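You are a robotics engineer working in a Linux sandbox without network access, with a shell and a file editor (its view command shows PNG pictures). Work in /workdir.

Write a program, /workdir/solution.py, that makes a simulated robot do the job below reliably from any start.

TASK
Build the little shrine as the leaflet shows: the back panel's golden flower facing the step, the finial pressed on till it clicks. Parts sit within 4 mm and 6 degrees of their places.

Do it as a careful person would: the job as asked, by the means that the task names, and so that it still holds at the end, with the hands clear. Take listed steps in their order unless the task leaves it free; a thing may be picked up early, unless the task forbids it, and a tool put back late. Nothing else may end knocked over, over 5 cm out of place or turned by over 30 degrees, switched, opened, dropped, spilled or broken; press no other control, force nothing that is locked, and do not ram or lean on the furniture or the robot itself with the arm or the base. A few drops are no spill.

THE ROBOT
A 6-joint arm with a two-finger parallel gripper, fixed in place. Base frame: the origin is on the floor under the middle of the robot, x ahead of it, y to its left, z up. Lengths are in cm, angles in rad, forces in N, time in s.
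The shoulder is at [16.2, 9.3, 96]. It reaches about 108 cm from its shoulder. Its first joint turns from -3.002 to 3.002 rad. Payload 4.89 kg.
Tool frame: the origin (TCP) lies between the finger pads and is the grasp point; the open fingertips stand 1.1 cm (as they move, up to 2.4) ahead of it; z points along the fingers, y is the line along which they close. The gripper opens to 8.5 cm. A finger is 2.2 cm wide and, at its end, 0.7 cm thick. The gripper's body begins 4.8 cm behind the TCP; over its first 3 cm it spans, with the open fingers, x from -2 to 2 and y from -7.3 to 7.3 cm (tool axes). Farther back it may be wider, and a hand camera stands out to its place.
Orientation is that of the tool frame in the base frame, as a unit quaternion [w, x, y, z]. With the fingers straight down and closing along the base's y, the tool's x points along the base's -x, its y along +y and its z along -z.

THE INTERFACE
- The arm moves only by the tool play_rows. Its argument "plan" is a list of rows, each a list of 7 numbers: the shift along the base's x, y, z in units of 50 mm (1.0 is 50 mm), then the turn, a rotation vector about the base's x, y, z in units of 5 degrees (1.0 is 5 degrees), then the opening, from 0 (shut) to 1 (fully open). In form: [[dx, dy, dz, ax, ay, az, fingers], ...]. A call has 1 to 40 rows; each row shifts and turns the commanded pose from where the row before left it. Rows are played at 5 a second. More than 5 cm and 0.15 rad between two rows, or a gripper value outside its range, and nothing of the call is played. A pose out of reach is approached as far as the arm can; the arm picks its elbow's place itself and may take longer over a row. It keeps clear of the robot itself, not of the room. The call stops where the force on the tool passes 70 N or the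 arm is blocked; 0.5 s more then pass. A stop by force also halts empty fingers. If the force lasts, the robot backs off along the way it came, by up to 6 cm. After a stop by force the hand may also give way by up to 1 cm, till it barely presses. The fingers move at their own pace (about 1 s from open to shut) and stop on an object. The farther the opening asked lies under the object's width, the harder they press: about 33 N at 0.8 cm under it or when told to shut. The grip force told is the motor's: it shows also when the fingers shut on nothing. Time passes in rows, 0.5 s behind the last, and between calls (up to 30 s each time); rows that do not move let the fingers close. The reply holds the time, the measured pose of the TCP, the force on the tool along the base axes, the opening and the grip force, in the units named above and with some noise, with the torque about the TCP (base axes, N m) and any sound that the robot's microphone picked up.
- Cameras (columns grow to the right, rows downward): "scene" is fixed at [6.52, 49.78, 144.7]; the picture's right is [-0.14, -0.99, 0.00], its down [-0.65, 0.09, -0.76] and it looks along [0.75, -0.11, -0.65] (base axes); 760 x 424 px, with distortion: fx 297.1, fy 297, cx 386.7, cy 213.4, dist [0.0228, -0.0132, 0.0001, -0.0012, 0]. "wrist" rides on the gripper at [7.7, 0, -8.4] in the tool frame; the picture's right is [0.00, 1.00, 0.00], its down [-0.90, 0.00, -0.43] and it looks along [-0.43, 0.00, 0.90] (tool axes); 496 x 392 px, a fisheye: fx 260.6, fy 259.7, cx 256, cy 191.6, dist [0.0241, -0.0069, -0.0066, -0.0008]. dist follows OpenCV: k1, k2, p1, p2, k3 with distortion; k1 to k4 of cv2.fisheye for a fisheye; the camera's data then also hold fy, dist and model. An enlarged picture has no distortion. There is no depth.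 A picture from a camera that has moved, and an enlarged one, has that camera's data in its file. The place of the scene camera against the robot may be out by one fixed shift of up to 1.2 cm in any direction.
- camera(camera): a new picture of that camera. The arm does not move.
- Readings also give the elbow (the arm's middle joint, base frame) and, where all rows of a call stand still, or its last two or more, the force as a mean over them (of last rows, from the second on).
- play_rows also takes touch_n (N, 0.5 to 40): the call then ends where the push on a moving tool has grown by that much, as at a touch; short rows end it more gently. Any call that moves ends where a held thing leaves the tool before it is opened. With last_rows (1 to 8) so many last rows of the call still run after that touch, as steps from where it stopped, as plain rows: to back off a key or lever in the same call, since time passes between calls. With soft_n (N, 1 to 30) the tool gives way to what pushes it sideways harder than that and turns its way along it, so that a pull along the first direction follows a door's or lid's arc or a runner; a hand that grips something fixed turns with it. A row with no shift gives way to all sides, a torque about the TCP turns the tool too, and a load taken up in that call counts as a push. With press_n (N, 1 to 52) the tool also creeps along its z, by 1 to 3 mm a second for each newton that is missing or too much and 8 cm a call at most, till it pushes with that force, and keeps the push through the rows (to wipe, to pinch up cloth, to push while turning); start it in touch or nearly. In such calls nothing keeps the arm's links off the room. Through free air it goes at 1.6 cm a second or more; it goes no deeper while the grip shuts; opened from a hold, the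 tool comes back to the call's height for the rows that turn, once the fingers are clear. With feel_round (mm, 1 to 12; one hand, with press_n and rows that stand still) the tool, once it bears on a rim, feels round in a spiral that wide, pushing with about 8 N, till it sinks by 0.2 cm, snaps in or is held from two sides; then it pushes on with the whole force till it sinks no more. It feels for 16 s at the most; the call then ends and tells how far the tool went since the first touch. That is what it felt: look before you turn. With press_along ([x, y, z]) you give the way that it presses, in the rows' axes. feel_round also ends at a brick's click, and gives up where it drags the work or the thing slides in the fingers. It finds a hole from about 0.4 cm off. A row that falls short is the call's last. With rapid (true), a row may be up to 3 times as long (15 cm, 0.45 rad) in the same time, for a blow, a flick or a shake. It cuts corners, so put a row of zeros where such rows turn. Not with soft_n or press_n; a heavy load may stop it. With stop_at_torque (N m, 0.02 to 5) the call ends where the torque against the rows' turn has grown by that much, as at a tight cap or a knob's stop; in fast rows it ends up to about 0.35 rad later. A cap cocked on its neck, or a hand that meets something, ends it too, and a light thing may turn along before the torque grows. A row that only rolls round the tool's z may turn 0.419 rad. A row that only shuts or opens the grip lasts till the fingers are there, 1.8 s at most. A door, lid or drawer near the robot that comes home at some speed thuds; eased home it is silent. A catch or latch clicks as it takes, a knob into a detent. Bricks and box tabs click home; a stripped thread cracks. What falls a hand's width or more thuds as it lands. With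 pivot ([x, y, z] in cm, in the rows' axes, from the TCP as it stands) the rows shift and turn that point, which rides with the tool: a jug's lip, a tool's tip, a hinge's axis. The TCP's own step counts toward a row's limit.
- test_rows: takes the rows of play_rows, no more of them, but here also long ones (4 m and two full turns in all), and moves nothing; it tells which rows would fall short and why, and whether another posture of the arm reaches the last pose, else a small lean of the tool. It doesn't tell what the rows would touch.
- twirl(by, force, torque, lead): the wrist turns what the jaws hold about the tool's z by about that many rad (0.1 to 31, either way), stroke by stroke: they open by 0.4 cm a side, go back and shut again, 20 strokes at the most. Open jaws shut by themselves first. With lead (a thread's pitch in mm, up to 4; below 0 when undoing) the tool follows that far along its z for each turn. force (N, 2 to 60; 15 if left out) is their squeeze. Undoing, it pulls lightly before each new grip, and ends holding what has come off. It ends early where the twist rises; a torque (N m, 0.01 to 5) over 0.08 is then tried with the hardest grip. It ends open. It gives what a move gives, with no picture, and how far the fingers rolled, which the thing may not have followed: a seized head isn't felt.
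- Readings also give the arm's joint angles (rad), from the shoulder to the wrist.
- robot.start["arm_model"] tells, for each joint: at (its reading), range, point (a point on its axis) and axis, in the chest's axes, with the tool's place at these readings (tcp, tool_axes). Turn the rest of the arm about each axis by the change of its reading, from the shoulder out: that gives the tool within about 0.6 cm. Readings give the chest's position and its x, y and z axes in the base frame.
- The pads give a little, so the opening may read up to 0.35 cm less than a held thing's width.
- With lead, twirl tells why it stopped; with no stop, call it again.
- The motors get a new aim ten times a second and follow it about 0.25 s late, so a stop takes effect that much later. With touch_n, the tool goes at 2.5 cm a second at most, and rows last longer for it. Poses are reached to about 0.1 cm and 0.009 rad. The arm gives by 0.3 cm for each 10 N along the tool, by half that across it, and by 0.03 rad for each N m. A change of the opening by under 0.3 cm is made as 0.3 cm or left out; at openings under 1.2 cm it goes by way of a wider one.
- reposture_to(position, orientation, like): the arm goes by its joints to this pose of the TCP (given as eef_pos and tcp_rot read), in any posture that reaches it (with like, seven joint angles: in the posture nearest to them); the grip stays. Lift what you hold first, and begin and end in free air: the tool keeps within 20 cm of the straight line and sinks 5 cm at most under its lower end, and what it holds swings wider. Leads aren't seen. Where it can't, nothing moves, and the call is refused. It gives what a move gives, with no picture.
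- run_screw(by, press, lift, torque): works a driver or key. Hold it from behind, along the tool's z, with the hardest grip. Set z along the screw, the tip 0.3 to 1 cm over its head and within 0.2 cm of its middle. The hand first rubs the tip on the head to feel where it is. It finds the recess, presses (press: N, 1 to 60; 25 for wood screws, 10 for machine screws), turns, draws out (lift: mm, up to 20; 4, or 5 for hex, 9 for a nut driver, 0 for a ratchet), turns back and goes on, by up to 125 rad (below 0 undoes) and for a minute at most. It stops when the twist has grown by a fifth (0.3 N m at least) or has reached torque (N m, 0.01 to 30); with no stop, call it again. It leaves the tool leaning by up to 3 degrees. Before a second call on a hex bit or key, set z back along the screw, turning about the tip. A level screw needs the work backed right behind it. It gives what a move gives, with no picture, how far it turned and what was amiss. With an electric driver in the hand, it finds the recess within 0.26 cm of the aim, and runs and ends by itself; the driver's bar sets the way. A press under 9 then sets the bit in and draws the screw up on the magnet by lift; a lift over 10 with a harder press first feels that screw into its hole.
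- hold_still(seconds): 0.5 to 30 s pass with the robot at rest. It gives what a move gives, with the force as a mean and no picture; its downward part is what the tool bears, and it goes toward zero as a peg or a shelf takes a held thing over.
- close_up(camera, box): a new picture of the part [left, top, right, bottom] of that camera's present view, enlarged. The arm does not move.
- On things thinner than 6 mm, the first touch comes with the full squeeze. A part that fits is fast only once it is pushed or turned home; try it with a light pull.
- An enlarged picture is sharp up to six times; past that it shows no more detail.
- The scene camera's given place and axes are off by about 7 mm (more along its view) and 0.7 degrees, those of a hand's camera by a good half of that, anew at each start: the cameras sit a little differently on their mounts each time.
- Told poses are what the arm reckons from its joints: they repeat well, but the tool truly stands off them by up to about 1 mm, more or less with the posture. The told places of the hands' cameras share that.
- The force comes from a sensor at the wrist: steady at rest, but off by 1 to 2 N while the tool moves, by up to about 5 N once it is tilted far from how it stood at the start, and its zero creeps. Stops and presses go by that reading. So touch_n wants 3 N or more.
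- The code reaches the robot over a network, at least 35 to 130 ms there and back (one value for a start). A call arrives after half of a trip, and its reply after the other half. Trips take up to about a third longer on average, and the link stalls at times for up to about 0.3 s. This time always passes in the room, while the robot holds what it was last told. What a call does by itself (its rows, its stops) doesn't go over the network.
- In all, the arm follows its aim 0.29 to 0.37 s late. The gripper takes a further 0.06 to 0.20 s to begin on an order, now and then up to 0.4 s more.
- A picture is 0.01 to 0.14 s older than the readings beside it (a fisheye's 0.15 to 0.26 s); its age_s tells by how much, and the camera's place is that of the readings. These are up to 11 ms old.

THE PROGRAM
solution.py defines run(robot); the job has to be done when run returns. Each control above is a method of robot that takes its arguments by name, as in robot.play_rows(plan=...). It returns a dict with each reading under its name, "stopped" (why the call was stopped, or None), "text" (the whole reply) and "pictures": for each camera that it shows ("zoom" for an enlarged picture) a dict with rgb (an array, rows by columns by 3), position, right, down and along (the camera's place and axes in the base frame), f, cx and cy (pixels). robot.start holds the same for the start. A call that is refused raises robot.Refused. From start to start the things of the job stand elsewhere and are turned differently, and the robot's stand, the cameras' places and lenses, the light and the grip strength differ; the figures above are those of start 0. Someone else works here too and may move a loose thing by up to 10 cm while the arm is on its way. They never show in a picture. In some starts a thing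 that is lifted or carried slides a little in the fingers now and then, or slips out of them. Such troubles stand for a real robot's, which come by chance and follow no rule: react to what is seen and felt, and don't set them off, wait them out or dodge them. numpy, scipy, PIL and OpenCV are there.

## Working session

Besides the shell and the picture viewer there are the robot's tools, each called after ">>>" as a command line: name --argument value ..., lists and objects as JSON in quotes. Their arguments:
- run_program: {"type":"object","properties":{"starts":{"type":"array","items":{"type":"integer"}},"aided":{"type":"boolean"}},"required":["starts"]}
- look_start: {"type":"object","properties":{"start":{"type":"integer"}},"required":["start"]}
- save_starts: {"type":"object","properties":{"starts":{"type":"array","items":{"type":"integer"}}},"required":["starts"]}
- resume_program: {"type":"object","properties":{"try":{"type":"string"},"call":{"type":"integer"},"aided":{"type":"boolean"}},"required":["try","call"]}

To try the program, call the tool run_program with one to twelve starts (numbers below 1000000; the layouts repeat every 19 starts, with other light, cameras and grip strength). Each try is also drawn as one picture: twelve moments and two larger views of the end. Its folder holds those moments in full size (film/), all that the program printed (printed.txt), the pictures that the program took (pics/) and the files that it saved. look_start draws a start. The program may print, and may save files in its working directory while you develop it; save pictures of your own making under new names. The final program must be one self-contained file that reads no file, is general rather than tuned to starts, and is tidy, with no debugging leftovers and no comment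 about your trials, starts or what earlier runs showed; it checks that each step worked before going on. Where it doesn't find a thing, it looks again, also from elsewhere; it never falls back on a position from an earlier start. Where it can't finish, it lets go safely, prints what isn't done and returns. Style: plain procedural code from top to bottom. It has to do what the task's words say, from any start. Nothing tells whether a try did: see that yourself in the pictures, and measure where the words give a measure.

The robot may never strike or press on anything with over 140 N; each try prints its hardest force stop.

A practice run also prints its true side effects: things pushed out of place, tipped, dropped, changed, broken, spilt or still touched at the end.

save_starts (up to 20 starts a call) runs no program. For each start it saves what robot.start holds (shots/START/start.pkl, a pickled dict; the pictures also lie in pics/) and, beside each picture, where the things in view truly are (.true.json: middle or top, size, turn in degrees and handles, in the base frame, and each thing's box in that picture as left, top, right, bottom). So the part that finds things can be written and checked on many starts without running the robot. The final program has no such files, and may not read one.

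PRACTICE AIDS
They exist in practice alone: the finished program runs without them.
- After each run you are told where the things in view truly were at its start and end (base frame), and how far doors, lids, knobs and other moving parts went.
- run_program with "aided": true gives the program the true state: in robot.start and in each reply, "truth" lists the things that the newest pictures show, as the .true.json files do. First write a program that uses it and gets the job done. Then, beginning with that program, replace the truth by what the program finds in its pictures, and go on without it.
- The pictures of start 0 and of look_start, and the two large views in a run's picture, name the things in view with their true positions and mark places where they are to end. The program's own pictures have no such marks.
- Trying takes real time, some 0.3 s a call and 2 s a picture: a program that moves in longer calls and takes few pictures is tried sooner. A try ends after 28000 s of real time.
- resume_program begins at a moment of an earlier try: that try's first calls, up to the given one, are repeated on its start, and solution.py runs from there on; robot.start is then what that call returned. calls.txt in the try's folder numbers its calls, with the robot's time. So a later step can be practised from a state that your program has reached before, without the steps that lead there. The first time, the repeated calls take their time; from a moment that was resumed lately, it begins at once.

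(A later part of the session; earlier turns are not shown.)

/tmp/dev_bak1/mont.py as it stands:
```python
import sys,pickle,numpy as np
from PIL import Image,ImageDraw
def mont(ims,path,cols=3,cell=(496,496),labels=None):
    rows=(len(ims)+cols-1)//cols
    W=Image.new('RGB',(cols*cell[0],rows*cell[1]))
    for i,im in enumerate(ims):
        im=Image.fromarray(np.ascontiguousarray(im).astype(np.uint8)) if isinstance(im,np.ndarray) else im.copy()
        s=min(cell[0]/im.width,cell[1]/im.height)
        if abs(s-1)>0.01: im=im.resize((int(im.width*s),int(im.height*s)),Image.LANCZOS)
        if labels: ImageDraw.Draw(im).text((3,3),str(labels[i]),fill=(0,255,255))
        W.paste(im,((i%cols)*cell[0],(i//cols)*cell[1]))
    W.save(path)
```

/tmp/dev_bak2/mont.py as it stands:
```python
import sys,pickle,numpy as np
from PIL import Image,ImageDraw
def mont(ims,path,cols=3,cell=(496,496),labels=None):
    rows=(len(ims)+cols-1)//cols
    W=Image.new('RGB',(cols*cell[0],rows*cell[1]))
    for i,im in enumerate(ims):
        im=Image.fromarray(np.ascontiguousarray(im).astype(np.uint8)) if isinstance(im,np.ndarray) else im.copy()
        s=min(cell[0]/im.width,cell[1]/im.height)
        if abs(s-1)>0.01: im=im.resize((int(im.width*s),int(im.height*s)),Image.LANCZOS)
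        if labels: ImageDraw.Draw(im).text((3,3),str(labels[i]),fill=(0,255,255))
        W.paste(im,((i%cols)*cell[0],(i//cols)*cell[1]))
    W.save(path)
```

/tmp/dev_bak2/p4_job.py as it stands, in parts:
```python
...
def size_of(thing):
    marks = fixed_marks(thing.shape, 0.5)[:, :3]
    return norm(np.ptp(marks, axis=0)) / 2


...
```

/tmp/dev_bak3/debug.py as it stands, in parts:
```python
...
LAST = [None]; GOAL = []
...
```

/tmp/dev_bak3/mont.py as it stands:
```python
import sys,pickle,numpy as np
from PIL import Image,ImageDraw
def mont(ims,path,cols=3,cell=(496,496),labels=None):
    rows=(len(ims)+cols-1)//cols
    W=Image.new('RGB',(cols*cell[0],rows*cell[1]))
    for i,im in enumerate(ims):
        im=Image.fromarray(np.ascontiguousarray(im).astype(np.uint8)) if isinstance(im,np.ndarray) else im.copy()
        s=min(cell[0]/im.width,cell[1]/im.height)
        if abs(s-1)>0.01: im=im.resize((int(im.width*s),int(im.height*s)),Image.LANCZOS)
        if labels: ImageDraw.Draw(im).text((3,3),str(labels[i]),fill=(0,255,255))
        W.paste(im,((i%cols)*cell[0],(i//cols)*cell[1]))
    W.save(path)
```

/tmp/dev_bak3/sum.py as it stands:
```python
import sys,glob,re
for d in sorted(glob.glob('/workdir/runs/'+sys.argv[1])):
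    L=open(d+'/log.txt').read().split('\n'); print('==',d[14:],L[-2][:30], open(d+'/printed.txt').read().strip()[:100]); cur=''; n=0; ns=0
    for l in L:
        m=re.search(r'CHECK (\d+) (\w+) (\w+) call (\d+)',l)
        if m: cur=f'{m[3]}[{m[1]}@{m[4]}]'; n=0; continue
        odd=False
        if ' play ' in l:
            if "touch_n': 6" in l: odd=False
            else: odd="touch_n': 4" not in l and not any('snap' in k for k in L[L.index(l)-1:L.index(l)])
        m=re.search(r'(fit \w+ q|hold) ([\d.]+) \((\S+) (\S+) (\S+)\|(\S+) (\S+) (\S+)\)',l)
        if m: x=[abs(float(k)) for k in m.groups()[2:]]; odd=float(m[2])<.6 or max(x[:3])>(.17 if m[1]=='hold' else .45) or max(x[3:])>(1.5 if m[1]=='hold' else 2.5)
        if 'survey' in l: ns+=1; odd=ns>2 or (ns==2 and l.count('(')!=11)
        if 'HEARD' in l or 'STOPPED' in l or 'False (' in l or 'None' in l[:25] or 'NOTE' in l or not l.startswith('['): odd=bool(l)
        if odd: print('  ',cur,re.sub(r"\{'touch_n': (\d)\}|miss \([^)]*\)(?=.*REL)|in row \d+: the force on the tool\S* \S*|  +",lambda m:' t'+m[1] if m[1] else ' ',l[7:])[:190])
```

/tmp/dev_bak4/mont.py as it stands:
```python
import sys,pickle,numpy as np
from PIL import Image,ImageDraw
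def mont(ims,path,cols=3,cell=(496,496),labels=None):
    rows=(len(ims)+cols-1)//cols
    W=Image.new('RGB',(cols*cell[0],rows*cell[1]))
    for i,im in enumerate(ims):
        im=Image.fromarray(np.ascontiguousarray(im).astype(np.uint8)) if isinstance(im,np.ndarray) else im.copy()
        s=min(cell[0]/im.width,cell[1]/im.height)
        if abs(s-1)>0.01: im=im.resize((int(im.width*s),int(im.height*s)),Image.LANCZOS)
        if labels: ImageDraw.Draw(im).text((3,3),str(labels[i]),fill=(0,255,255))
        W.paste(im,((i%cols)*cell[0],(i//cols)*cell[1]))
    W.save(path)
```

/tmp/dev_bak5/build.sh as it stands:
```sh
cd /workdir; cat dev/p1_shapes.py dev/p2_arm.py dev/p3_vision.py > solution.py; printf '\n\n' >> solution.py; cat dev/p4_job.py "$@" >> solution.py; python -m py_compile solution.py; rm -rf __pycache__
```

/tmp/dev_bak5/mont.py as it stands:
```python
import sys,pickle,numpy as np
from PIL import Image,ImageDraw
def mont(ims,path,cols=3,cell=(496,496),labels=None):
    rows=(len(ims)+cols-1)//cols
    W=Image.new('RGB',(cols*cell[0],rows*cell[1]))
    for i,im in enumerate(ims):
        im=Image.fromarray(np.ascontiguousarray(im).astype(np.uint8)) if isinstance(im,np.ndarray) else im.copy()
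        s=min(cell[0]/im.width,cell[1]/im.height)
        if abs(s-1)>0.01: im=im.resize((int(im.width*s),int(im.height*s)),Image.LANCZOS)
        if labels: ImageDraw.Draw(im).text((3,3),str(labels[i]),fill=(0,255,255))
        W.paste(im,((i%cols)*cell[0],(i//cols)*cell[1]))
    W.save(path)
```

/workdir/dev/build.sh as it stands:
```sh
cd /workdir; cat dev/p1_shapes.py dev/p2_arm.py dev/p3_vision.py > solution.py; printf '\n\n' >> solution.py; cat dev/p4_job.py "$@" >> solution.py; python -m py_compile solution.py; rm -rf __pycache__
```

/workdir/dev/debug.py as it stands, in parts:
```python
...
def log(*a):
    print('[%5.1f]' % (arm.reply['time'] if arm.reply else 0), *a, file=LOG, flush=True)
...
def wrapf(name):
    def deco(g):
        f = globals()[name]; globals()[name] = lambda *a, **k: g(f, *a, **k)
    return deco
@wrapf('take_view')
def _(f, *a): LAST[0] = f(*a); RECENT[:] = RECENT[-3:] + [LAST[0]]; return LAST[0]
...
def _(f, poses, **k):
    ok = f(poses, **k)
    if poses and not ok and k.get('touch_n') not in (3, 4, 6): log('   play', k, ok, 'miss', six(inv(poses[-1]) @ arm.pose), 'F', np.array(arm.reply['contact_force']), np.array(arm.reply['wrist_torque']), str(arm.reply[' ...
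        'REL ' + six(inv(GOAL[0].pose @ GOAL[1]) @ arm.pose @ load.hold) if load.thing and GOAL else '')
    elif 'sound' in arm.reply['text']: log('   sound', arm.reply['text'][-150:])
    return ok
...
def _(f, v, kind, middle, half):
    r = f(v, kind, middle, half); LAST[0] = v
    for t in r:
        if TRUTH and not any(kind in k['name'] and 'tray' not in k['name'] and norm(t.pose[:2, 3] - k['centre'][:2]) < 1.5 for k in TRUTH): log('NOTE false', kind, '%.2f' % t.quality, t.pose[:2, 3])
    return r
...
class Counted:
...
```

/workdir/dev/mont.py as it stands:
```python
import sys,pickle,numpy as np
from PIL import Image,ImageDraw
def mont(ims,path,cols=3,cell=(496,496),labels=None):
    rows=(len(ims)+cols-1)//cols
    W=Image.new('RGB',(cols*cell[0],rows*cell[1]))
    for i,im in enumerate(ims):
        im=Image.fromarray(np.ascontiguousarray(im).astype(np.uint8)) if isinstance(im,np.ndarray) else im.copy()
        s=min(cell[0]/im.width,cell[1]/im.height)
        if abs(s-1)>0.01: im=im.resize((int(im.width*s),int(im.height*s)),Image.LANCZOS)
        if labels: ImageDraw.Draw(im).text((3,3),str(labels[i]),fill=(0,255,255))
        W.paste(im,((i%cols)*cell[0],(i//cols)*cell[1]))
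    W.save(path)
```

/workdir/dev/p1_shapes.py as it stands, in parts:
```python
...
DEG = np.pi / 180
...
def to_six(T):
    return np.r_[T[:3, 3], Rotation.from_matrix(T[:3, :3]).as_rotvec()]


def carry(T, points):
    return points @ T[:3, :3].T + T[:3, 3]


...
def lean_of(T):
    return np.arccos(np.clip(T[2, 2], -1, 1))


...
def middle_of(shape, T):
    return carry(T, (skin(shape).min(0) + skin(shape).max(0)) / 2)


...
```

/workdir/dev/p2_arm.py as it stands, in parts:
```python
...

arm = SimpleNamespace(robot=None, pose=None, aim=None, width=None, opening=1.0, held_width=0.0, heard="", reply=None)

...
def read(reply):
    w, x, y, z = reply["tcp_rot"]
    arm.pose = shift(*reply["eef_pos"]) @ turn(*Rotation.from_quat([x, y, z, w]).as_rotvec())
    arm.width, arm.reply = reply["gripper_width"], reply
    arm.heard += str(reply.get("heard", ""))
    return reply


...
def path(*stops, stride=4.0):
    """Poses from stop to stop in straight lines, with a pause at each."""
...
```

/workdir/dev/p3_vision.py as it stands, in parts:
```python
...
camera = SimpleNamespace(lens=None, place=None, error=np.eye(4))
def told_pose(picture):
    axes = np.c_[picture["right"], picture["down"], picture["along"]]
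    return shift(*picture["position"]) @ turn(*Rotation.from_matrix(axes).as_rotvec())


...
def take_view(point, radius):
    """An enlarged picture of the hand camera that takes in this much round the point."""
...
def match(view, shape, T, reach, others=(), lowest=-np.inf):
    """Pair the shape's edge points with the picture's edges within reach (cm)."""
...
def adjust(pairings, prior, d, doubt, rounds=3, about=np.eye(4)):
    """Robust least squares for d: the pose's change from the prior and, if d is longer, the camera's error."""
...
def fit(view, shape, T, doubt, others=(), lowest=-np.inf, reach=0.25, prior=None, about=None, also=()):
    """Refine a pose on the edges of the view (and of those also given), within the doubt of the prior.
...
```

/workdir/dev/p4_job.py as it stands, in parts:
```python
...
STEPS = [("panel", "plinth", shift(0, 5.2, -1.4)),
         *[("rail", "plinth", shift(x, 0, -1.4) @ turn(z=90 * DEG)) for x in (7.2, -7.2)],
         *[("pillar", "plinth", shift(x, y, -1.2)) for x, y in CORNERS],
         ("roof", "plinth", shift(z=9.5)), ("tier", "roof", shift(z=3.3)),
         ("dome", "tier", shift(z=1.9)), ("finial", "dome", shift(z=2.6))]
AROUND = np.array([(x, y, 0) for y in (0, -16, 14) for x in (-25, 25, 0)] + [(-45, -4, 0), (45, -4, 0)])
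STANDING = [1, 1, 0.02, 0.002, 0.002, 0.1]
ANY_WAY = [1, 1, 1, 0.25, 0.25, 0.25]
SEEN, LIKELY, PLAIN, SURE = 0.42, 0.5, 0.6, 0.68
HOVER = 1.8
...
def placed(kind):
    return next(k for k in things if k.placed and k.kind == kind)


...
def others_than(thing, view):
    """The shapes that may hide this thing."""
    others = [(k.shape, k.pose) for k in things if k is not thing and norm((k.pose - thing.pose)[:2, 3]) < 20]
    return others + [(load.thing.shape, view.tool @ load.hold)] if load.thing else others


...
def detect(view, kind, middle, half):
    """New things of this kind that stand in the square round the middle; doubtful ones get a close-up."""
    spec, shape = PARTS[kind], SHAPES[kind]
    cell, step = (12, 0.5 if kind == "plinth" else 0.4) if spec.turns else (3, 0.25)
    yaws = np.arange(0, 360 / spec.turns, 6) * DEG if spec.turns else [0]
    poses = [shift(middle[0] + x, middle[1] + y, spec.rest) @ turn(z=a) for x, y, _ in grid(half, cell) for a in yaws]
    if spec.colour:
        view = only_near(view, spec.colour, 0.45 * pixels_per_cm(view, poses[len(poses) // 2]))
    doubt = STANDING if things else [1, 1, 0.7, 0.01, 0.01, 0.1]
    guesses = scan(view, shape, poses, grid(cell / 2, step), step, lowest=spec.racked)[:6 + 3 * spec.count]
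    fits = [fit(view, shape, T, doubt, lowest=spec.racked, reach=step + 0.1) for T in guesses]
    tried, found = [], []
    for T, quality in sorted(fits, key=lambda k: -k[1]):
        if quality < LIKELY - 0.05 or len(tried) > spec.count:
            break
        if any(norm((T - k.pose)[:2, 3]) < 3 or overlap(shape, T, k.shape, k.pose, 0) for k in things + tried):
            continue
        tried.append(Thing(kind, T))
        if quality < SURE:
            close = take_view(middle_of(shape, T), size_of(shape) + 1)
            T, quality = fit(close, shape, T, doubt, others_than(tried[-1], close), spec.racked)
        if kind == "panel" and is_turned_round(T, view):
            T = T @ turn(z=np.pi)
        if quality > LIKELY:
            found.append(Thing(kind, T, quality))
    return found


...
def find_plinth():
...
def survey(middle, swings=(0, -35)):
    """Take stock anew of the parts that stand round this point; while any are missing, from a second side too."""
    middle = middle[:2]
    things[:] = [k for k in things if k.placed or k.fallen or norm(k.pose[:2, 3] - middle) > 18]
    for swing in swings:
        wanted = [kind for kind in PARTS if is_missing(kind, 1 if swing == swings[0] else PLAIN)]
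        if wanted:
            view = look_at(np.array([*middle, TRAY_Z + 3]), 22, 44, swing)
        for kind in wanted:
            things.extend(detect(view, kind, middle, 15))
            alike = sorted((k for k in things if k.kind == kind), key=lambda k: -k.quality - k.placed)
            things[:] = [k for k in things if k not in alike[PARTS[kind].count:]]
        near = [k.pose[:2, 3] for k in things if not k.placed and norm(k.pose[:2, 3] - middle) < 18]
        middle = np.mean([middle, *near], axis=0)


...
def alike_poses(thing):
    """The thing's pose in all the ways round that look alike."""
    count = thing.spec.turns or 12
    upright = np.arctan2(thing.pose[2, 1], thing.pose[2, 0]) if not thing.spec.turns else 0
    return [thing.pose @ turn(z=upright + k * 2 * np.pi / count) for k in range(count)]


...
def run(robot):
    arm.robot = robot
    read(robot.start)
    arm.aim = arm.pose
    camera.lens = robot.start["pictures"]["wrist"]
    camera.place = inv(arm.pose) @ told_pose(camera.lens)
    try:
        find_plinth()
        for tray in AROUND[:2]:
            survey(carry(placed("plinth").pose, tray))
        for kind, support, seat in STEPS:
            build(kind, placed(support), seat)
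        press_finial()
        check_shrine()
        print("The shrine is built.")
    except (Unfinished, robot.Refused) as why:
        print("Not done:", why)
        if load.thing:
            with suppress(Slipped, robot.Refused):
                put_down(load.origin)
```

View /tmp/a.png

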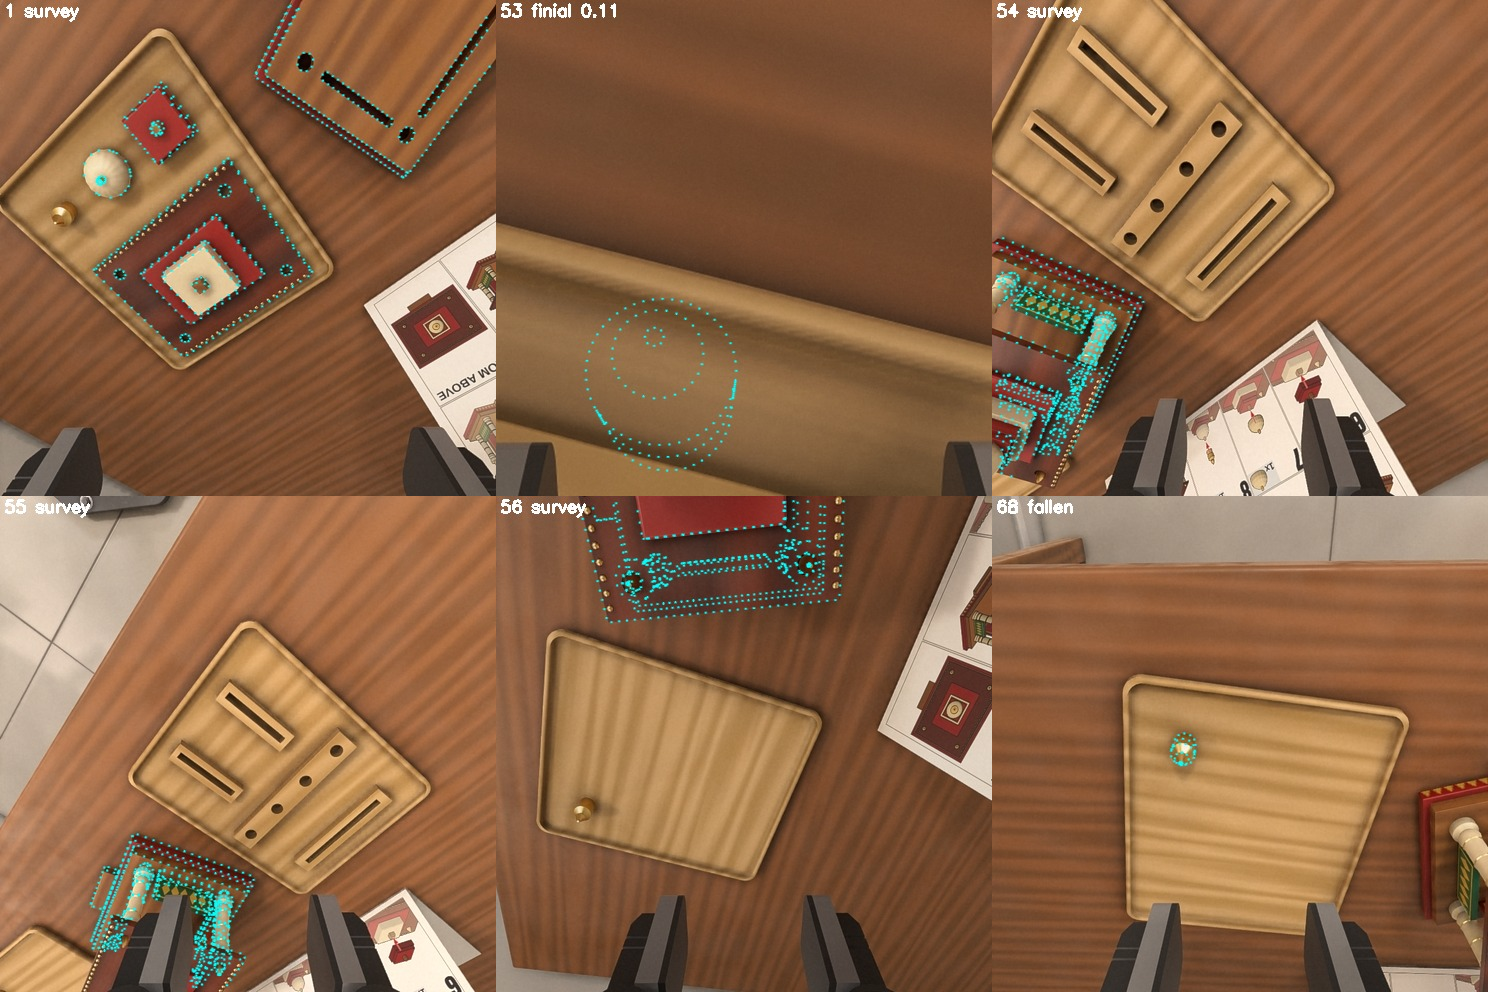

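```bash
cd /workdir && python - <<'E'
import sys; sys.path.insert(0,'dev'); from ed import sub
sub('p4_job.py','''        if quality < SURE:
            close = take_view(middle_of(shape, T), size_of(shape) + 1)
            T, quality = fit(close, shape, T, doubt, others_than(tried[-1], close), spec.racked)
''','''        close = take_view(middle_of(shape, T), size_of(shape) + 1)
        T, quality = fit(close, shape, T, doubt, others_than(tried[-1], close), spec.racked)
''')
sub('p4_job.py','round the middle; doubtful ones get a close-up."""','round the middle and that a close-up confirms."""')
sub('p4_job.py','SEEN, LIKELY, PLAIN, SURE = 0.42, 0.5, 0.6, 0.68','SEEN, LIKELY, PLAIN = 0.42, 0.5, 0.6')
sub('p4_job.py','detect(view, kind, middle, 15)','detect(view, kind, middle, 18)')
sub('p4_job.py','for y in (0, -16, 14) for x','for y in (-3, -18, 13) for x')
sub('debug.py',"""    r = f(v, kind, middle, half); LAST[0] = v
""","""    r = f(v, kind, middle, half); LAST[0] = v
    if kind == 'plinth': log('plinth', [round(t.quality, 2) for t in r])
""")
E
grep -n "SURE" dev/*.py; cat > dev/exp3.py <<'E'


def run(robot):
    arm.robot = Counted(robot); read(robot.start); arm.aim = arm.pose
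    camera.lens = robot.start["pictures"]["wrist"]; camera.place = inv(arm.pose) @ told_pose(camera.lens)
    find_plinth()
    for tray in AROUND[:2]: survey(carry(placed("plinth").pose, tray))
    log('end', time.process_time())
E
sh dev/build.sh dev/debug.py
```

```text
(no output)
```

```bash
cd /workdir && python - <<'E'
import sys; sys.path.insert(0,'dev'); from ed import sub
sub('p2_arm.py',', heard="", reply=None)',', heard="")')
sub('p2_arm.py','arm.width, arm.reply = reply["gripper_width"], reply','arm.width = reply["gripper_width"]')
sub('debug.py',"@wrapf('take_view')","arm.reply = None\n@wrapf('read')\ndef _(f, r): arm.reply = r; return f(r)\n@wrapf('take_view')")
E
awk 'length>120{print FILENAME":"FNR": "length": "$0}' dev/p[1-4]*.py; python -m pyflakes --version 2>&1 | head -1; python -m pycodestyle --version 2>&1 | head -1
```

```text
dev/p3_vision.py:148: 124:         d = adjust([match(k, shape, T, reach * share, others, lowest) for k in (view, *also)], prior, d, doubt, about=about)
dev/p4_job.py:226: 121:         poses = [resting(shape, turn(z=a * DEG) @ turn(y=lean * DEG) @ turn(z=spin * DEG), origin) for lean, spin in lies
dev/p4_job.py:543: 121:     twists = [norm(to_six(inv(goal) @ T)[3:]) for T in alike_poses(thing)] if thing.spec.turns else [lean_of(thing.pose)]
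python3.13: No module named pyflakes
python3.13: No module named pycodestyle
```

```bash
cd /workdir && python - <<'E'
import sys; sys.path.insert(0,'dev'); from ed import sub
sub('p3_vision.py','''        d = adjust([match(k, shape, T, reach * share, others, lowest) for k in (view, *also)], prior, d, doubt, about=about)
''','''        pairings = [match(k, shape, T, reach * share, others, lowest) for k in (view, *also)]
        d = adjust(pairings, prior, d, doubt, about=about)
''')
sub('p4_job.py','''origin) for lean, spin in lies
                 for a in (np.arange''','''origin)
                 for lean, spin in lies for a in (np.arange''')
sub('p4_job.py','''    twists = [norm(to_six(inv(goal) @ T)[3:]) for T in alike_poses(thing)] if thing.spec.turns else [lean_of(thing.pose)]
    return min(twists) < 4 * DEG and norm(''','''    twist = min(norm(to_six(inv(goal) @ T)[3:]) if thing.spec.turns else lean_of(T) for T in alike_poses(thing))
    return twist < 4 * DEG and norm(''')
sub('p4_job.py','''        print("Not done:", why)
''','''        unplaced = [kind for kind, _, _ in STEPS[max(0, sum(k.placed for k in things) - 1):]]
        print(f"Not done: {why}. Parts still to be fitted: {', '.join(unplaced) or 'none'}.")
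''')
E
awk 'length>120{print FILENAME":"FNR": "length}' dev/p[1-4]*.py; grep -n "reply" dev/p[1-4]*.py | head; sh dev/build.sh dev/debug.py
```

```text
dev/p2_arm.py:38:def read(reply):
dev/p2_arm.py:39:    w, x, y, z = reply["tcp_rot"]
dev/p2_arm.py:40:    arm.pose = shift(*reply["eef_pos"]) @ turn(*Rotation.from_quat([x, y, z, w]).as_rotvec())
dev/p2_arm.py:41:    arm.width = reply["gripper_width"]
dev/p2_arm.py:42:    arm.heard += str(reply.get("heard", ""))
dev/p2_arm.py:43:    return reply
dev/p2_arm.py:65:        reply = read(arm.robot.play_rows(plan=rows, **options))
dev/p2_arm.py:67:        short = reply["stopped"] or norm(miss[:3]) > 0.4 or norm(miss[3:]) > 2 * DEG
dev/p2_arm.py:70:        if arm.held_width and (arm.width < arm.held_width - 0.4 or "left the tool" in str(reply["stopped"])):
```

>>> run_program --starts '[100,101,102,103,104,105,106,107]' --aided true

```text
start 100: the program ran to its end; ended at 457 s after 255 calls; force stops 0; side effects: none; picture: runs/030_start100/film.png
truly, at the start (base frame, cm): shrine plinth middle [82.3, 16.6, 75.5], turned -52.0 degrees; shrine pillar middle [58.9, 37.3, 80.9], turned -45.0 degrees; shrine pillar middle [62.0, 34.1, 80.9], turned -45.0 degrees; shrine pillar middle [65.2, 30.9, 80.9], turned -45.0 degrees; shrine pillar middle [68.4, 27.8, 80.9], turned -45.0 degrees; green side rail middle [54.8, 29.3, 76.9], turned 45.0 degrees; green side rail middle [60.5, 23.7, 76.9], turned 45.0 degrees; painted back panel middle [69.3, 38.2, 79.4], turned -45.0 degrees; shrine roof middle [103.3, -3.5, 76.6], turned -54.0 degrees; square tower tier middle [89.1, -6.1, 75.9], turned -54.0 degrees; ribbed tower dome middle [93.0, -11.5, 76.2], turned -54.0 degrees; small tower finial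 middle [96.5, -16.4, 76.3], turned -54.0 degrees
truly, at the end (base frame, cm): shrine plinth middle [82.3, 16.6, 75.5], turned -52.0 degrees; shrine pillar middle [91.5, 14.6, 82.0], turned -45.0 degrees; shrine pillar middle [82.7, 26.0, 82.0], turned -45.0 degrees; shrine pillar middle [83.3, 8.2, 82.0], turned -45.0 degrees; shrine pillar middle [74.5, 19.6, 82.0], turned -45.0 degrees; green side rail middle [87.4, 11.4, 78.0], turned 38.0 degrees; green side rail middle [78.6, 22.8, 78.0], turned 38.0 degrees; painted back panel middle [87.1, 20.3, 80.5], turned -52.0 degrees; shrine roof middle [82.9, 17.1, 88.6], turned -52.0 degrees; square tower tier middle [82.9, 17.1, 91.2], turned -52.0 degrees; ribbed tower dome middle [82.8, 17.1, 93.4], turned -54.0 degrees; small tower finial middle [82.8, 17.1, 96.1], turned -54.0 degrees; shrine roof tray middle [99.4, -6.3, 74.6], turned -54.0 degrees; little shrine leaflet middle [104.2, 33.8, 87.3], turned -32.0 degrees; shrine pillar tray middle [62.6, 31.5, 74.9], turned -45.0 degrees
The shrine is built.

start 101: the program ran to its end; ended at 444 s after 244 calls; force stops 0; side effects: none; picture: runs/030_start101/film.png
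truly, at the start (base frame, cm): shrine plinth middle [86.4, 4.7, 75.5], turned -51.0 degrees; shrine pillar middle [61.5, 26.0, 80.9], turned -46.0 degrees; shrine pillar middle [64.7, 22.8, 80.9], turned -46.0 degrees; shrine pillar middle [67.8, 19.6, 80.9], turned -46.0 degrees; shrine pillar middle [70.9, 16.4, 80.9], turned -46.0 degrees; green side rail middle [57.3, 18.1, 76.9], turned 44.0 degrees; green side rail middle [62.9, 12.4, 76.9], turned 44.0 degrees; painted back panel middle [72.0, 26.8, 79.4], turned -46.0 degrees; shrine roof middle [105.6, -12.3, 76.6], turned -48.0 degrees; square tower tier middle [91.8, -16.4, 75.9], turned -48.0 degrees; ribbed tower dome middle [96.3, -21.4, 76.2], turned -48.0 degrees; small tower finial middle [100.3, -25.8, 76.3], turned -48.0 degrees; shrine pillar tray middle [65.2, 20.1, 74.9], turned -46.0 degrees
truly, at the end (base frame, cm): shrine plinth middle [86.4, 4.7, 75.5], turned -51.0 degrees; shrine pillar middle [95.7, 2.9, 82.0], turned -42.0 degrees; shrine pillar middle [86.6, 14.1, 82.0], turned -46.0 degrees; shrine pillar middle [87.7, -3.6, 82.1], turned -44.0 degrees; shrine pillar middle [78.5, 7.5, 82.1], turned -46.0 degrees; green side rail middle [91.7, -0.3, 78.0], turned 39.0 degrees; painted back panel middle [91.1, 8.6, 80.5], turned -51.0 degrees; shrine roof middle [87.1, 5.2, 88.6], turned -50.0 degrees; square tower tier middle [87.1, 5.2, 91.2], turned -50.0 degrees; ribbed tower dome middle [87.2, 5.2, 93.4], turned -48.0 degrees; small tower finial middle [87.2, 5.2, 96.1], turned -48.0 degrees; shrine roof tray middle [102.0, -15.5, 74.6], turned -48.0 degrees; little shrine leaflet middle [106.5, 23.3, 87.3], turned -36.0 degrees
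The shrine is built.

start 102: the program ran to its end; ended at 617 s after 297 calls; force stops 0; side effects: none; picture: runs/030_start102/film.png
truly, at the start (base frame, cm): shrine plinth middle [76.4, 14.9, 75.5], turned -38.0 degrees; shrine pillar middle [51.3, 37.5, 80.9], turned -52.0 degrees; shrine pillar middle [54.1, 34.0, 80.9], turned -52.0 degrees; shrine pillar middle [56.8, 30.4, 80.9], turned -52.0 degrees; shrine pillar middle [59.6, 26.9, 80.9], turned -52.0 degrees; green side rail middle [46.3, 30.2, 76.9], turned 38.0 degrees; green side rail middle [51.2, 23.8, 76.9], turned 38.0 degrees; painted back panel middle [61.8, 37.1, 79.4], turned -52.0 degrees; shrine roof middle [96.8, 0.8, 76.6], turned -45.0 degrees; square tower tier middle [83.2, -4.0, 75.9], turned -45.0 degrees; ribbed tower dome middle [88.0, -8.8, 76.2], turned -45.0 degrees; small tower finial middle [92.2, -13.0, 76.3], turned -45.0 degrees
truly, at the end (base frame, cm): shrine plinth middle [76.4, 14.9, 75.5], turned -38.0 degrees; shrine pillar middle [85.9, 15.3, 82.0], turned -52.0 degrees; shrine pillar middle [74.6, 24.2, 82.0], turned -51.0 degrees; shrine pillar middle [68.1, 16.1, 82.1], turned -53.0 degrees; green side rail middle [71.4, 20.1, 78.0], turned 52.0 degrees; shrine roof middle [77.0, 15.6, 88.6], turned -38.0 degrees; square tower tier middle [77.0, 15.6, 91.2], turned -38.0 degrees; ribbed tower dome middle [77.0, 15.5, 93.4], turned -49.0 degrees; small tower finial middle [77.0, 15.5, 96.1], turned -70.0 degrees; shrine roof tray middle [93.4, -2.6, 74.6], turned -45.0 degrees; little shrine leaflet middle [92.7, 36.4, 87.3], turned -50.0 degrees
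The shrine is built.

start 103: the program ran to its end; ended at 451 s after 246 calls; force stops 0; side effects: none; picture: runs/030_start103/film.png
truly, at the start (base frame, cm): shrine plinth middle [86.9, 9.7, 75.5], turned -44.0 degrees; shrine pillar middle [60.1, 32.4, 80.9], turned -40.0 degrees; shrine pillar middle [63.6, 29.5, 80.9], turned -40.0 degrees; shrine pillar middle [67.0, 26.6, 80.9], turned -40.0 degrees; shrine pillar middle [70.5, 23.7, 80.9], turned -40.0 degrees; green side rail middle [56.8, 24.1, 76.9], turned 50.0 degrees; green side rail middle [62.9, 18.9, 76.9], turned 50.0 degrees; painted back panel middle [70.4, 34.1, 79.4], turned -40.0 degrees; shrine roof middle [107.5, -5.9, 76.6], turned -45.0 degrees; square tower tier middle [93.9, -10.6, 75.9], turned -45.0 degrees; ribbed tower dome middle [98.6, -15.4, 76.2], turned -45.0 degrees
truly, at the end (base frame, cm): shrine plinth middle [86.9, 9.7, 75.5], turned -44.0 degrees; shrine pillar middle [96.3, 9.1, 82.0], turned -40.0 degrees; shrine pillar middle [86.0, 19.1, 82.0], turned -40.0 degrees; shrine pillar middle [78.8, 11.6, 82.1], turned -40.0 degrees; green side rail middle [82.4, 15.4, 78.0], turned 46.0 degrees; painted back panel middle [91.2, 14.1, 80.5], turned -44.0 degrees; shrine roof middle [87.5, 10.3, 88.6], turned -44.0 degrees; square tower tier middle [87.5, 10.3, 91.2], turned -44.0 degrees; ribbed tower dome middle [87.6, 10.3, 93.4], turned -46.0 degrees; small tower finial middle [87.6, 10.3, 96.1], turned -46.0 degrees; shrine roof tray middle [104.1, -9.3, 74.6], turned -45.0 degrees; little shrine leaflet middle [106.5, 29.2, 87.3], turned -55.0 degrees
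The shrine is built.

start 104: the program ran to its end; ended at 63 s after 29 calls; force stops 0; side effects: none; picture: runs/030_start104/film.png
truly, at the start (base frame, cm): shrine plinth middle [67.8, 8.8, 75.5], turned -31.0 degrees; shrine pillar middle [43.1, 28.4, 80.9], turned -47.0 degrees; shrine pillar middle [46.2, 25.1, 80.9], turned -47.0 degrees; shrine pillar middle [49.3, 21.8, 80.9], turned -47.0 degrees; shrine pillar middle [52.3, 18.5, 80.9], turned -47.0 degrees; green side rail middle [38.8, 20.6, 76.9], turned 43.0 degrees; green side rail middle [44.3, 14.7, 76.9], turned 43.0 degrees; painted back panel middle [53.6, 28.9, 79.4], turned -47.0 degrees; shrine roof middle [86.4, -8.8, 76.6], turned -41.0 degrees; square tower tier middle [73.2, -14.5, 75.9], turned -41.0 degrees; ribbed tower dome middle [78.2, -18.9, 76.2], turned -41.0 degrees; small tower finial middle [82.7, -22.9, 76.3], turned -41.0 degrees; shrine pillar tray middle [46.6, 22.4, 74.9], turned -47.0 degrees; little shrine leaflet middle [86.9, 29.4, 87.3], turned -44.0 degrees
truly, at the end (base frame, cm): shrine plinth middle [67.8, 8.8, 75.5], turned -31.0 degrees; shrine pillar middle [43.1, 28.4, 80.9], turned -47.0 degrees; shrine pillar middle [46.2, 25.1, 80.9], turned -47.0 degrees; shrine pillar middle [49.3, 21.8, 80.9], turned -47.0 degrees; shrine pillar middle [52.3, 18.5, 80.9], turned -47.0 degrees; green side rail middle [38.8, 20.6, 76.9], turned 43.0 degrees; green side rail middle [44.3, 14.7, 76.9], turned 43.0 degrees; painted back panel middle [53.6, 28.9, 79.4], turned -47.0 degrees; shrine roof middle [86.4, -8.8, 76.6], turned -41.0 degrees; square tower tier middle [73.2, -14.5, 75.9], turned -41.0 degrees; ribbed tower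 dome middle [78.2, -18.9, 76.2], turned -41.0 degrees; small tower finial middle [82.7, -22.9, 76.3], turned -41.0 degrees
EXC

start 105: the program ran to its end; ended at 497 s after 269 calls; force stops 0; side effects: none; picture: runs/030_start105/film.png
truly, at the start (base frame, cm): shrine plinth middle [88.4, 14.2, 75.5], turned -56.0 degrees; shrine pillar middle [64.3, 36.3, 80.9], turned -41.0 degrees; shrine pillar middle [67.7, 33.4, 80.9], turned -41.0 degrees; shrine pillar middle [71.1, 30.5, 80.9], turned -41.0 degrees; shrine pillar middle [74.5, 27.5, 80.9], turned -41.0 degrees; green side rail middle [60.8, 28.1, 76.9], turned 49.0 degrees; green side rail middle [66.9, 22.9, 76.9], turned 49.0 degrees; painted back panel middle [74.6, 38.0, 79.4], turned -41.0 degrees; shrine roof middle [111.2, -3.7, 76.6], turned -56.0 degrees; square tower tier middle [97.0, -5.8, 75.9], turned -56.0 degrees; ribbed tower dome middle [100.7, -11.4, 76.2], turned -56.0 degrees; small tower finial middle [104.1, -16.4, 76.3], turned -56.0 degrees; shrine pillar tray middle [68.4, 30.8, 74.9], turned -41.0 degrees
truly, at the end (base frame, cm): shrine plinth middle [88.4, 14.2, 75.5], turned -56.0 degrees; shrine pillar middle [97.5, 11.6, 82.1], turned -41.0 degrees; shrine pillar middle [89.4, 23.6, 82.0], turned -40.0 degrees; shrine pillar middle [88.9, 5.8, 82.1], turned -40.0 degrees; shrine pillar middle [80.8, 17.7, 82.0], turned -40.0 degrees; green side rail middle [85.1, 20.6, 78.0], turned 34.0 degrees; painted back panel middle [93.5, 17.6, 80.5], turned -56.0 degrees; shrine roof middle [89.1, 14.7, 88.6], turned -56.0 degrees; square tower tier middle [89.0, 14.7, 91.2], turned -56.0 degrees; ribbed tower dome middle [89.0, 14.7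, 93.4], turned -56.0 degrees; small tower finial middle [89.0, 14.7, 96.1], turned -56.0 degrees; shrine roof tray middle [107.3, -6.4, 74.6], turned -56.0 degrees; little shrine leaflet middle [107.8, 34.7, 87.3], turned -49.0 degrees; shrine pillar tray middle [68.4, 30.8, 74.9], turned -41.0 degrees
The shrine is built.

start 106: the program ran to its end; ended at 475 s after 248 calls; force stops 0; side effects: none; picture: runs/030_start106/film.png
truly, at the start (base frame, cm): shrine plinth middle [88.9, 9.0, 75.5], turned -48.0 degrees; shrine pillar middle [64.6, 29.7, 80.9], turned -47.0 degrees; shrine pillar middle [67.7, 26.4, 80.9], turned -47.0 degrees; shrine pillar middle [70.7, 23.1, 80.9], turned -47.0 degrees; shrine pillar middle [73.8, 19.9, 80.9], turned -47.0 degrees; green side rail middle [60.3, 21.9, 76.9], turned 43.0 degrees; green side rail middle [65.7, 16.0, 76.9], turned 43.0 degrees; painted back panel middle [75.0, 30.3, 79.4], turned -47.0 degrees; shrine roof middle [108.8, -5.4, 76.6], turned -40.0 degrees; square tower tier middle [95.7, -11.5, 75.9], turned -40.0 degrees; ribbed tower dome middle [100.9, -15.7, 76.2], turned -40.0 degrees; small tower finial middle [105.5, -19.6, 76.3], turned -40.0 degrees
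truly, at the end (base frame, cm): shrine plinth middle [88.9, 9.0, 75.5], turned -48.0 degrees; shrine pillar middle [98.2, 7.8, 82.0], turned -47.0 degrees; shrine pillar middle [88.5, 18.5, 82.0], turned -46.0 degrees; shrine pillar middle [90.5, 0.8, 82.1], turned -47.0 degrees; shrine pillar middle [80.8, 11.5, 82.1], turned -46.0 degrees; green side rail middle [84.7, 14.9, 78.0], turned 42.0 degrees; painted back panel middle [93.4, 13.1, 80.5], turned -48.0 degrees; shrine roof middle [89.5, 9.6, 88.6], turned -47.0 degrees; square tower tier middle [89.5, 9.6, 91.2], turned -47.0 degrees; ribbed tower dome middle [89.5, 9.7, 93.4], turned -39.0 degrees; small tower finial middle [89.5, 9.7, 96.1], turned -24.0 degrees; shrine roof tray middle [105.7, -9.1, 74.6], turned -40.0 degrees; little shrine leaflet middle [109.4, 29.5, 87.3], turned -54.0 degrees; shrine pillar tray middle [68.1, 23.8, 74.9], turned -47.0 degrees
The shrine is built.

start 107: the program ran to its end; ended at 459 s after 246 calls; force stops 0; side effects: none; picture: runs/030_start107/film.png
truly, at the start (base frame, cm): shrine plinth middle [83.9, 14.6, 75.5], turned -49.0 degrees; shrine pillar middle [56.2, 35.5, 80.9], turned -41.0 degrees; shrine pillar middle [59.7, 32.5, 80.9], turned -41.0 degrees; shrine pillar middle [63.1, 29.6, 80.9], turned -41.0 degrees; shrine pillar middle [66.5, 26.6, 80.9], turned -41.0 degrees; green side rail middle [52.8, 27.2, 76.9], turned 49.0 degrees; green side rail middle [58.8, 22.0, 76.9], turned 49.0 degrees; painted back panel middle [66.6, 37.1, 79.4], turned -41.0 degrees; shrine roof middle [103.6, -1.0, 76.6], turned -44.0 degrees; square tower tier middle [90.2, -6.2, 75.9], turned -44.0 degrees; ribbed tower dome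 middle [95.0, -10.8, 76.2], turned -44.0 degrees; small tower finial middle [99.4, -15.0, 76.3], turned -44.0 degrees; shrine pillar tray middle [60.4, 29.9, 74.9], turned -41.0 degrees
truly, at the end (base frame, cm): shrine plinth middle [83.9, 14.6, 75.5], turned -49.0 degrees; shrine pillar middle [93.2, 13.1, 82.0], turned -41.0 degrees; shrine pillar middle [83.8, 24.0, 82.0], turned -41.0 degrees; shrine pillar middle [76.0, 17.2, 82.1], turned -41.0 degrees; green side rail middle [79.9, 20.6, 78.0], turned 40.0 degrees; painted back panel middle [88.6, 18.5, 80.5], turned -49.0 degrees; shrine roof middle [84.5, 15.2, 88.6], turned -49.0 degrees; square tower tier middle [84.5, 15.1, 91.2], turned -49.0 degrees; ribbed tower dome middle [84.5, 15.1, 93.4], turned -44.0 degrees; small tower finial middle [84.5, 15.1, 96.1], turned -41.0 degrees; shrine roof tray middle [100.3, -4.5, 74.6], turned -44.0 degrees; little shrine leaflet middle [102.3, 33.2, 87.3], turned -45.0 degrees
The shrine is built.
```

```bash
cd /workdir; cat runs/030_start104/log.txt | cut -c1-220 | tail -30; tail -4 runs/030_start104/calls.txt | cut -c1-200; python dev/sum.py '030_start10[0-35-7]' 10 | cut -c1-150 | grep -v "HEARD snap" | head -70; grep -h "survey" runs/030*/log.txt | grep "#1 " | cut -c18-200 | sed 's/([^)]*)//g'
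```

```text
[  2.5] plinth [np.float64(0.81)]
[ 28.7] calibrate False (68.28 9.44 77.00|-0.0 0.0 -31.0) (-0.40 -0.00 0.15|0.2 0.3 0.1)
[ 31.9] plinth [np.float64(0.79)]
[ 58.6] calibrate False (68.28 9.44 77.00|-0.0 0.0 -31.0) (-0.41 -0.01 0.17|0.2 0.3 0.1)
[ 62.7] plinth []
[ 62.7] Traceback (most recent call last):
  File "solution.py", line 1321, in _
    try: f(robot)
         ~^^^^^^^
  File "solution.py", line 1197, in run
    find_plinth()
    ~~~~~~~~~~~^^
  File "solution.py", line 742, in find_plinth
    for plinth in detect(look_at(np.array([*spot, PLINTH_Z]), 36, 52), "plinth", spot, 24):
                         ~~~~~~~^^^^^^^^^^^^^^^^^^^^^^^^^^^^^^^^^^^^^
  File "solution.py", line 671, in look_at
    travel(next((k for k in poses if is_clear(k, 2.0)), poses[-1]))
    ~~~~~~^^^^^^^^^^^^^^^^^^^^^^^^^^^^^^^^^^^^^^^^^^^^^^^^^^^^^^^^^
  File "solution.py", line 658, in travel
    poses = [within_reach(A) for A in path(*stops, T, stride=3.0 if load.thing else 4.0)[:-3]] + [T] * 3
                                            ^^^^^
UnboundLocalError: cannot access local variable 'stops' where it is not associated with a value

[ 62.7] end 21.526512882
26 58.6 s play_rows
27 58.7 s close_up
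28 62.7 s play_rows
29 62.8 s close_up
== 030_start100 [456.0] end 39.363249419 The shrine is built.
== 030_start101 [442.9] end 39.358198889 The shrine is built.
== 030_start102 [615.7] end 93.088236155 The shrine is built.
   panel[1@45]  STOPPED stopped in row 16: the held thing left the tool; the commanded pose is now the measured one [79.05, 18.86, 89.32] call 46
   panel[1@45]  STOPPED stopped in row 3: the held thing left the tool; the commanded pose is now the measured one [76.5, 21.02, 95.15] call 47
   panel[1@45]  play {} False miss (-2.96 -0.01 9.52|-0.7 -2.4 -1.5) F [ 0.5 -0.1 -0.2] [0.03 0.05 0.02] in row 3: the held thing left the to 
   panel[1@45]  #4 fallen panel q 0.65 at [1.7 3.9 4.9] lean 0 bottom 77.00 true-est [ 0.04 -0.13 0.01] tilt 0 26s
   panel[1@45]  plan panel yaw -38 tilt 15d -> yaw -38 tilt 15d NOTE
   roof[16@179]  #42 fit plinth q 0.47 (-0.01 0.01 -0.00|-0.0 0.0 0.2)
   dome[19@208]  STOPPED stopped in row 7: the held thing left the tool; the commanded pose is now the measured one [87.44, -9.41, 80.29] call 217
   dome[19@208]  #53 fallen dome q 0.79 at [ 23.8 -12.4 -0.8] lean 0 bottom 74.50 true-est [ 0.01 -0.11 -0.01] tilt 0 8s
   dome[19@208]  plan dome yaw -128 tilt 45u -> yaw -128 tilt 45u NOTE
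   finial[22@247]  STOPPED stopped in row 7: the held thing left the tool; the commanded pose is now the measured one [83.36, -1.56, 89.85] call 248
   finial[22@247]  #61 fallen finial q 0.65 at [18.4 -6.5 -1.5] lean 91 bottom 74.50 true-est [ 0.11 -0.04 -0.06] tilt 90 5s
   finial[22@247]  plan finial None NOTE
   finial[22@247]  rescue w 1.9 yaw -99 tilt 0d -> yaw 51 tilt 0d lean 91
   finial[22@247]  put_down (67.42 3.71 74.99|40.6 -84.2 40.0)
   finial[22@247]  #63 hold 0.81 (-0.25 0.01 -0.08|-0.0 2.3 -0.0) 1.82 true-est [-0.12 -0.15 0.02] tilt 89/89
   finial[22@247]  #65 fallen finial q 0.55 at [ -0. -17. -2.1] lean 88 bottom 74.00 true-est [ 0.01 -0.15 -0.03] tilt 90 11s
   finial[22@247]  plan finial yaw 51 tilt 38d -> yaw -129 tilt 50u NOTE
== 030_start103 [449.9] end 40.418327344 The shrine is built.
== 030_start105 [495.4] end 49.257043033 The shrine is built.
   rail[3@65]  STOPPED stopped in row 5: the held thing left the tool; the commanded pose is now the measured one [62.3, 26.7, 86.68] call 66
   rail[3@65]  #9 fallen rail q 0.75 at [-27. -15.9 -0.1] lean 1 bottom 74.50 true-est [0.16 0.05 0.01] tilt 1 9s
   rail[3@65]  plan rail yaw 50 tilt 15d -> yaw 34 tilt 15d NOTE
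   rail[4@78]  #11 hold 0.88 (0.08 0.01 -0.58|0.1 -1.0 0.0) 0.61 true-est [ 0.12 -0.04 0.06] tilt 1/1
== 030_start106 [473.5] end 42.137998374 The shrine is built.
   rail[2@56]  #7 fit rail q 0.91 (0.48 -0.00 -0.00|0.0 0.0 0.0)
   tier[16@178]  #42 fit tier q 0.07 (-0.46 1.15 0.00|0.0 0.0 3.4)
   tier[16@178]  #43 survey tie69(99,-6) dom86(101,-16) fin71(105,-19)
== 030_start107 [458.1] end 40.672200676 The shrine is built.
 pan78 pil76 pil77 pil76 pil71 rai76 rai87 roo80 tie76 dom78 fin77
 pan74 pil74 pil72 pil66 pil68 rai87 rai89 roo74 tie71 dom80 fin79
 pan68 pil74 pil72 pil69 pil74 rai84 rai83 roo71 tie70 dom80 fin77
 pan80 pil78 pil76 pil80 pil77 rai91 rai94 roo79 tie77 dom80 fin78
 pan76 pil75 pil75 pil72 pil72 rai85 rai88 roo74 tie73 dom79 fin73
 pan75 pil71 pil71 pil72 pil70 rai86 rai63 roo70 tie65 dom83 fin74
 pan78 pil80 pil74 pil76 pil73 rai90 rai55 roo79 tie81 dom84 fin76
```

```bash
cd /workdir; sed -n 6,22p runs/030_start102/log.txt | cut -c1-190; ls runs/030_start104/pics | head -30; python - <<'E'
import sys,glob; sys.path.insert(0,'/workdir/dev')
from mont import *
f=sorted(glob.glob('/workdir/runs/030_start104/pics/*zoom*.png'))
mont([Image.open(k) for k in f[1:7]],'/tmp/a.png',cols=3,cell=(420,420))
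E
```

```text
[ 49.3] plan panel yaw -52 tilt 15d -> yaw -38 tilt 15d 
[ 60.0]   #2 fit panel q 0.81 (0.03 -0.06 0.01|-0.0 -0.0 -0.2)
[ 69.7]    grip 0 0.61 33.2 F [-0.3 -0.2  0.1]
[ 72.2] CHECK 1 place panel call 45
[ 72.2]    STOPPED stopped in row 16: the held thing left the tool; the commanded pose is now the measured one [79.05, 18.86, 89.32] call 46
[ 76.1]    STOPPED stopped in row 3: the held thing left the tool; the commanded pose is now the measured one [76.5, 21.02, 95.15] call 47
[ 77.1]    play {} False miss (-2.96 -0.01 9.52|-0.7 -2.4 -1.5) F [ 0.5 -0.1 -0.2] [0.03 0.05 0.02] in row 3: the held thing left the to   
[ 81.1] NOTE #4 fallen panel q 0.65 at [1.7 3.9 4.9] lean 0 bottom 77.00 true-est [ 0.04 -0.13  0.01] tilt 0 26s
[ 81.1] plan panel yaw -38 tilt 15d -> yaw -38 tilt 15d NOTE
[111.6]   #5 fit panel q 0.77 (0.05 0.03 0.01|0.0 0.0 0.3)
[119.0]    grip 0 0.61 32.9 F [-0.2 -0.4  0.3]
[121.5] CHECK 2 place panel call 57
[122.8]   #6 hold 0.68 (-0.11 -0.00 -0.02|0.0 0.5 -0.0) 0.61 true-est [ 0.12 -0.03  0.05] tilt 0/0
[122.8]   #7 fit plinth q 0.81 (-0.01 0.02 -0.00|-0.0 0.0 0.0)
[122.8]   #8 fit plinth q 0.84 (0.00 0.02 0.00|0.0 0.0 -0.0)
[126.9]    settle [-0.   -0.03  0.06] [-0.18  0.25  0.15] 0.0s
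[132.6]    lowered True (0.02 -0.01 0.01|0.2 0.3 -0.1) 
000_scene.json
000_scene.png
000_wrist.json
000_wrist.png
002_zoom.json
002_zoom.png
003_zoom.json
003_zoom.png
005_zoom.json
005_zoom.png
008_zoom.json
008_zoom.png
011_zoom.json
011_zoom.png
013_zoom.json
013_zoom.png
016_zoom.json
016_zoom.png
018_zoom.json
018_zoom.png
021_zoom.json
021_zoom.png
022_zoom.json
022_zoom.png
026_zoom.json
026_zoom.png
029_zoom.json
029_zoom.png
031_zoom.json
031_zoom.png
```

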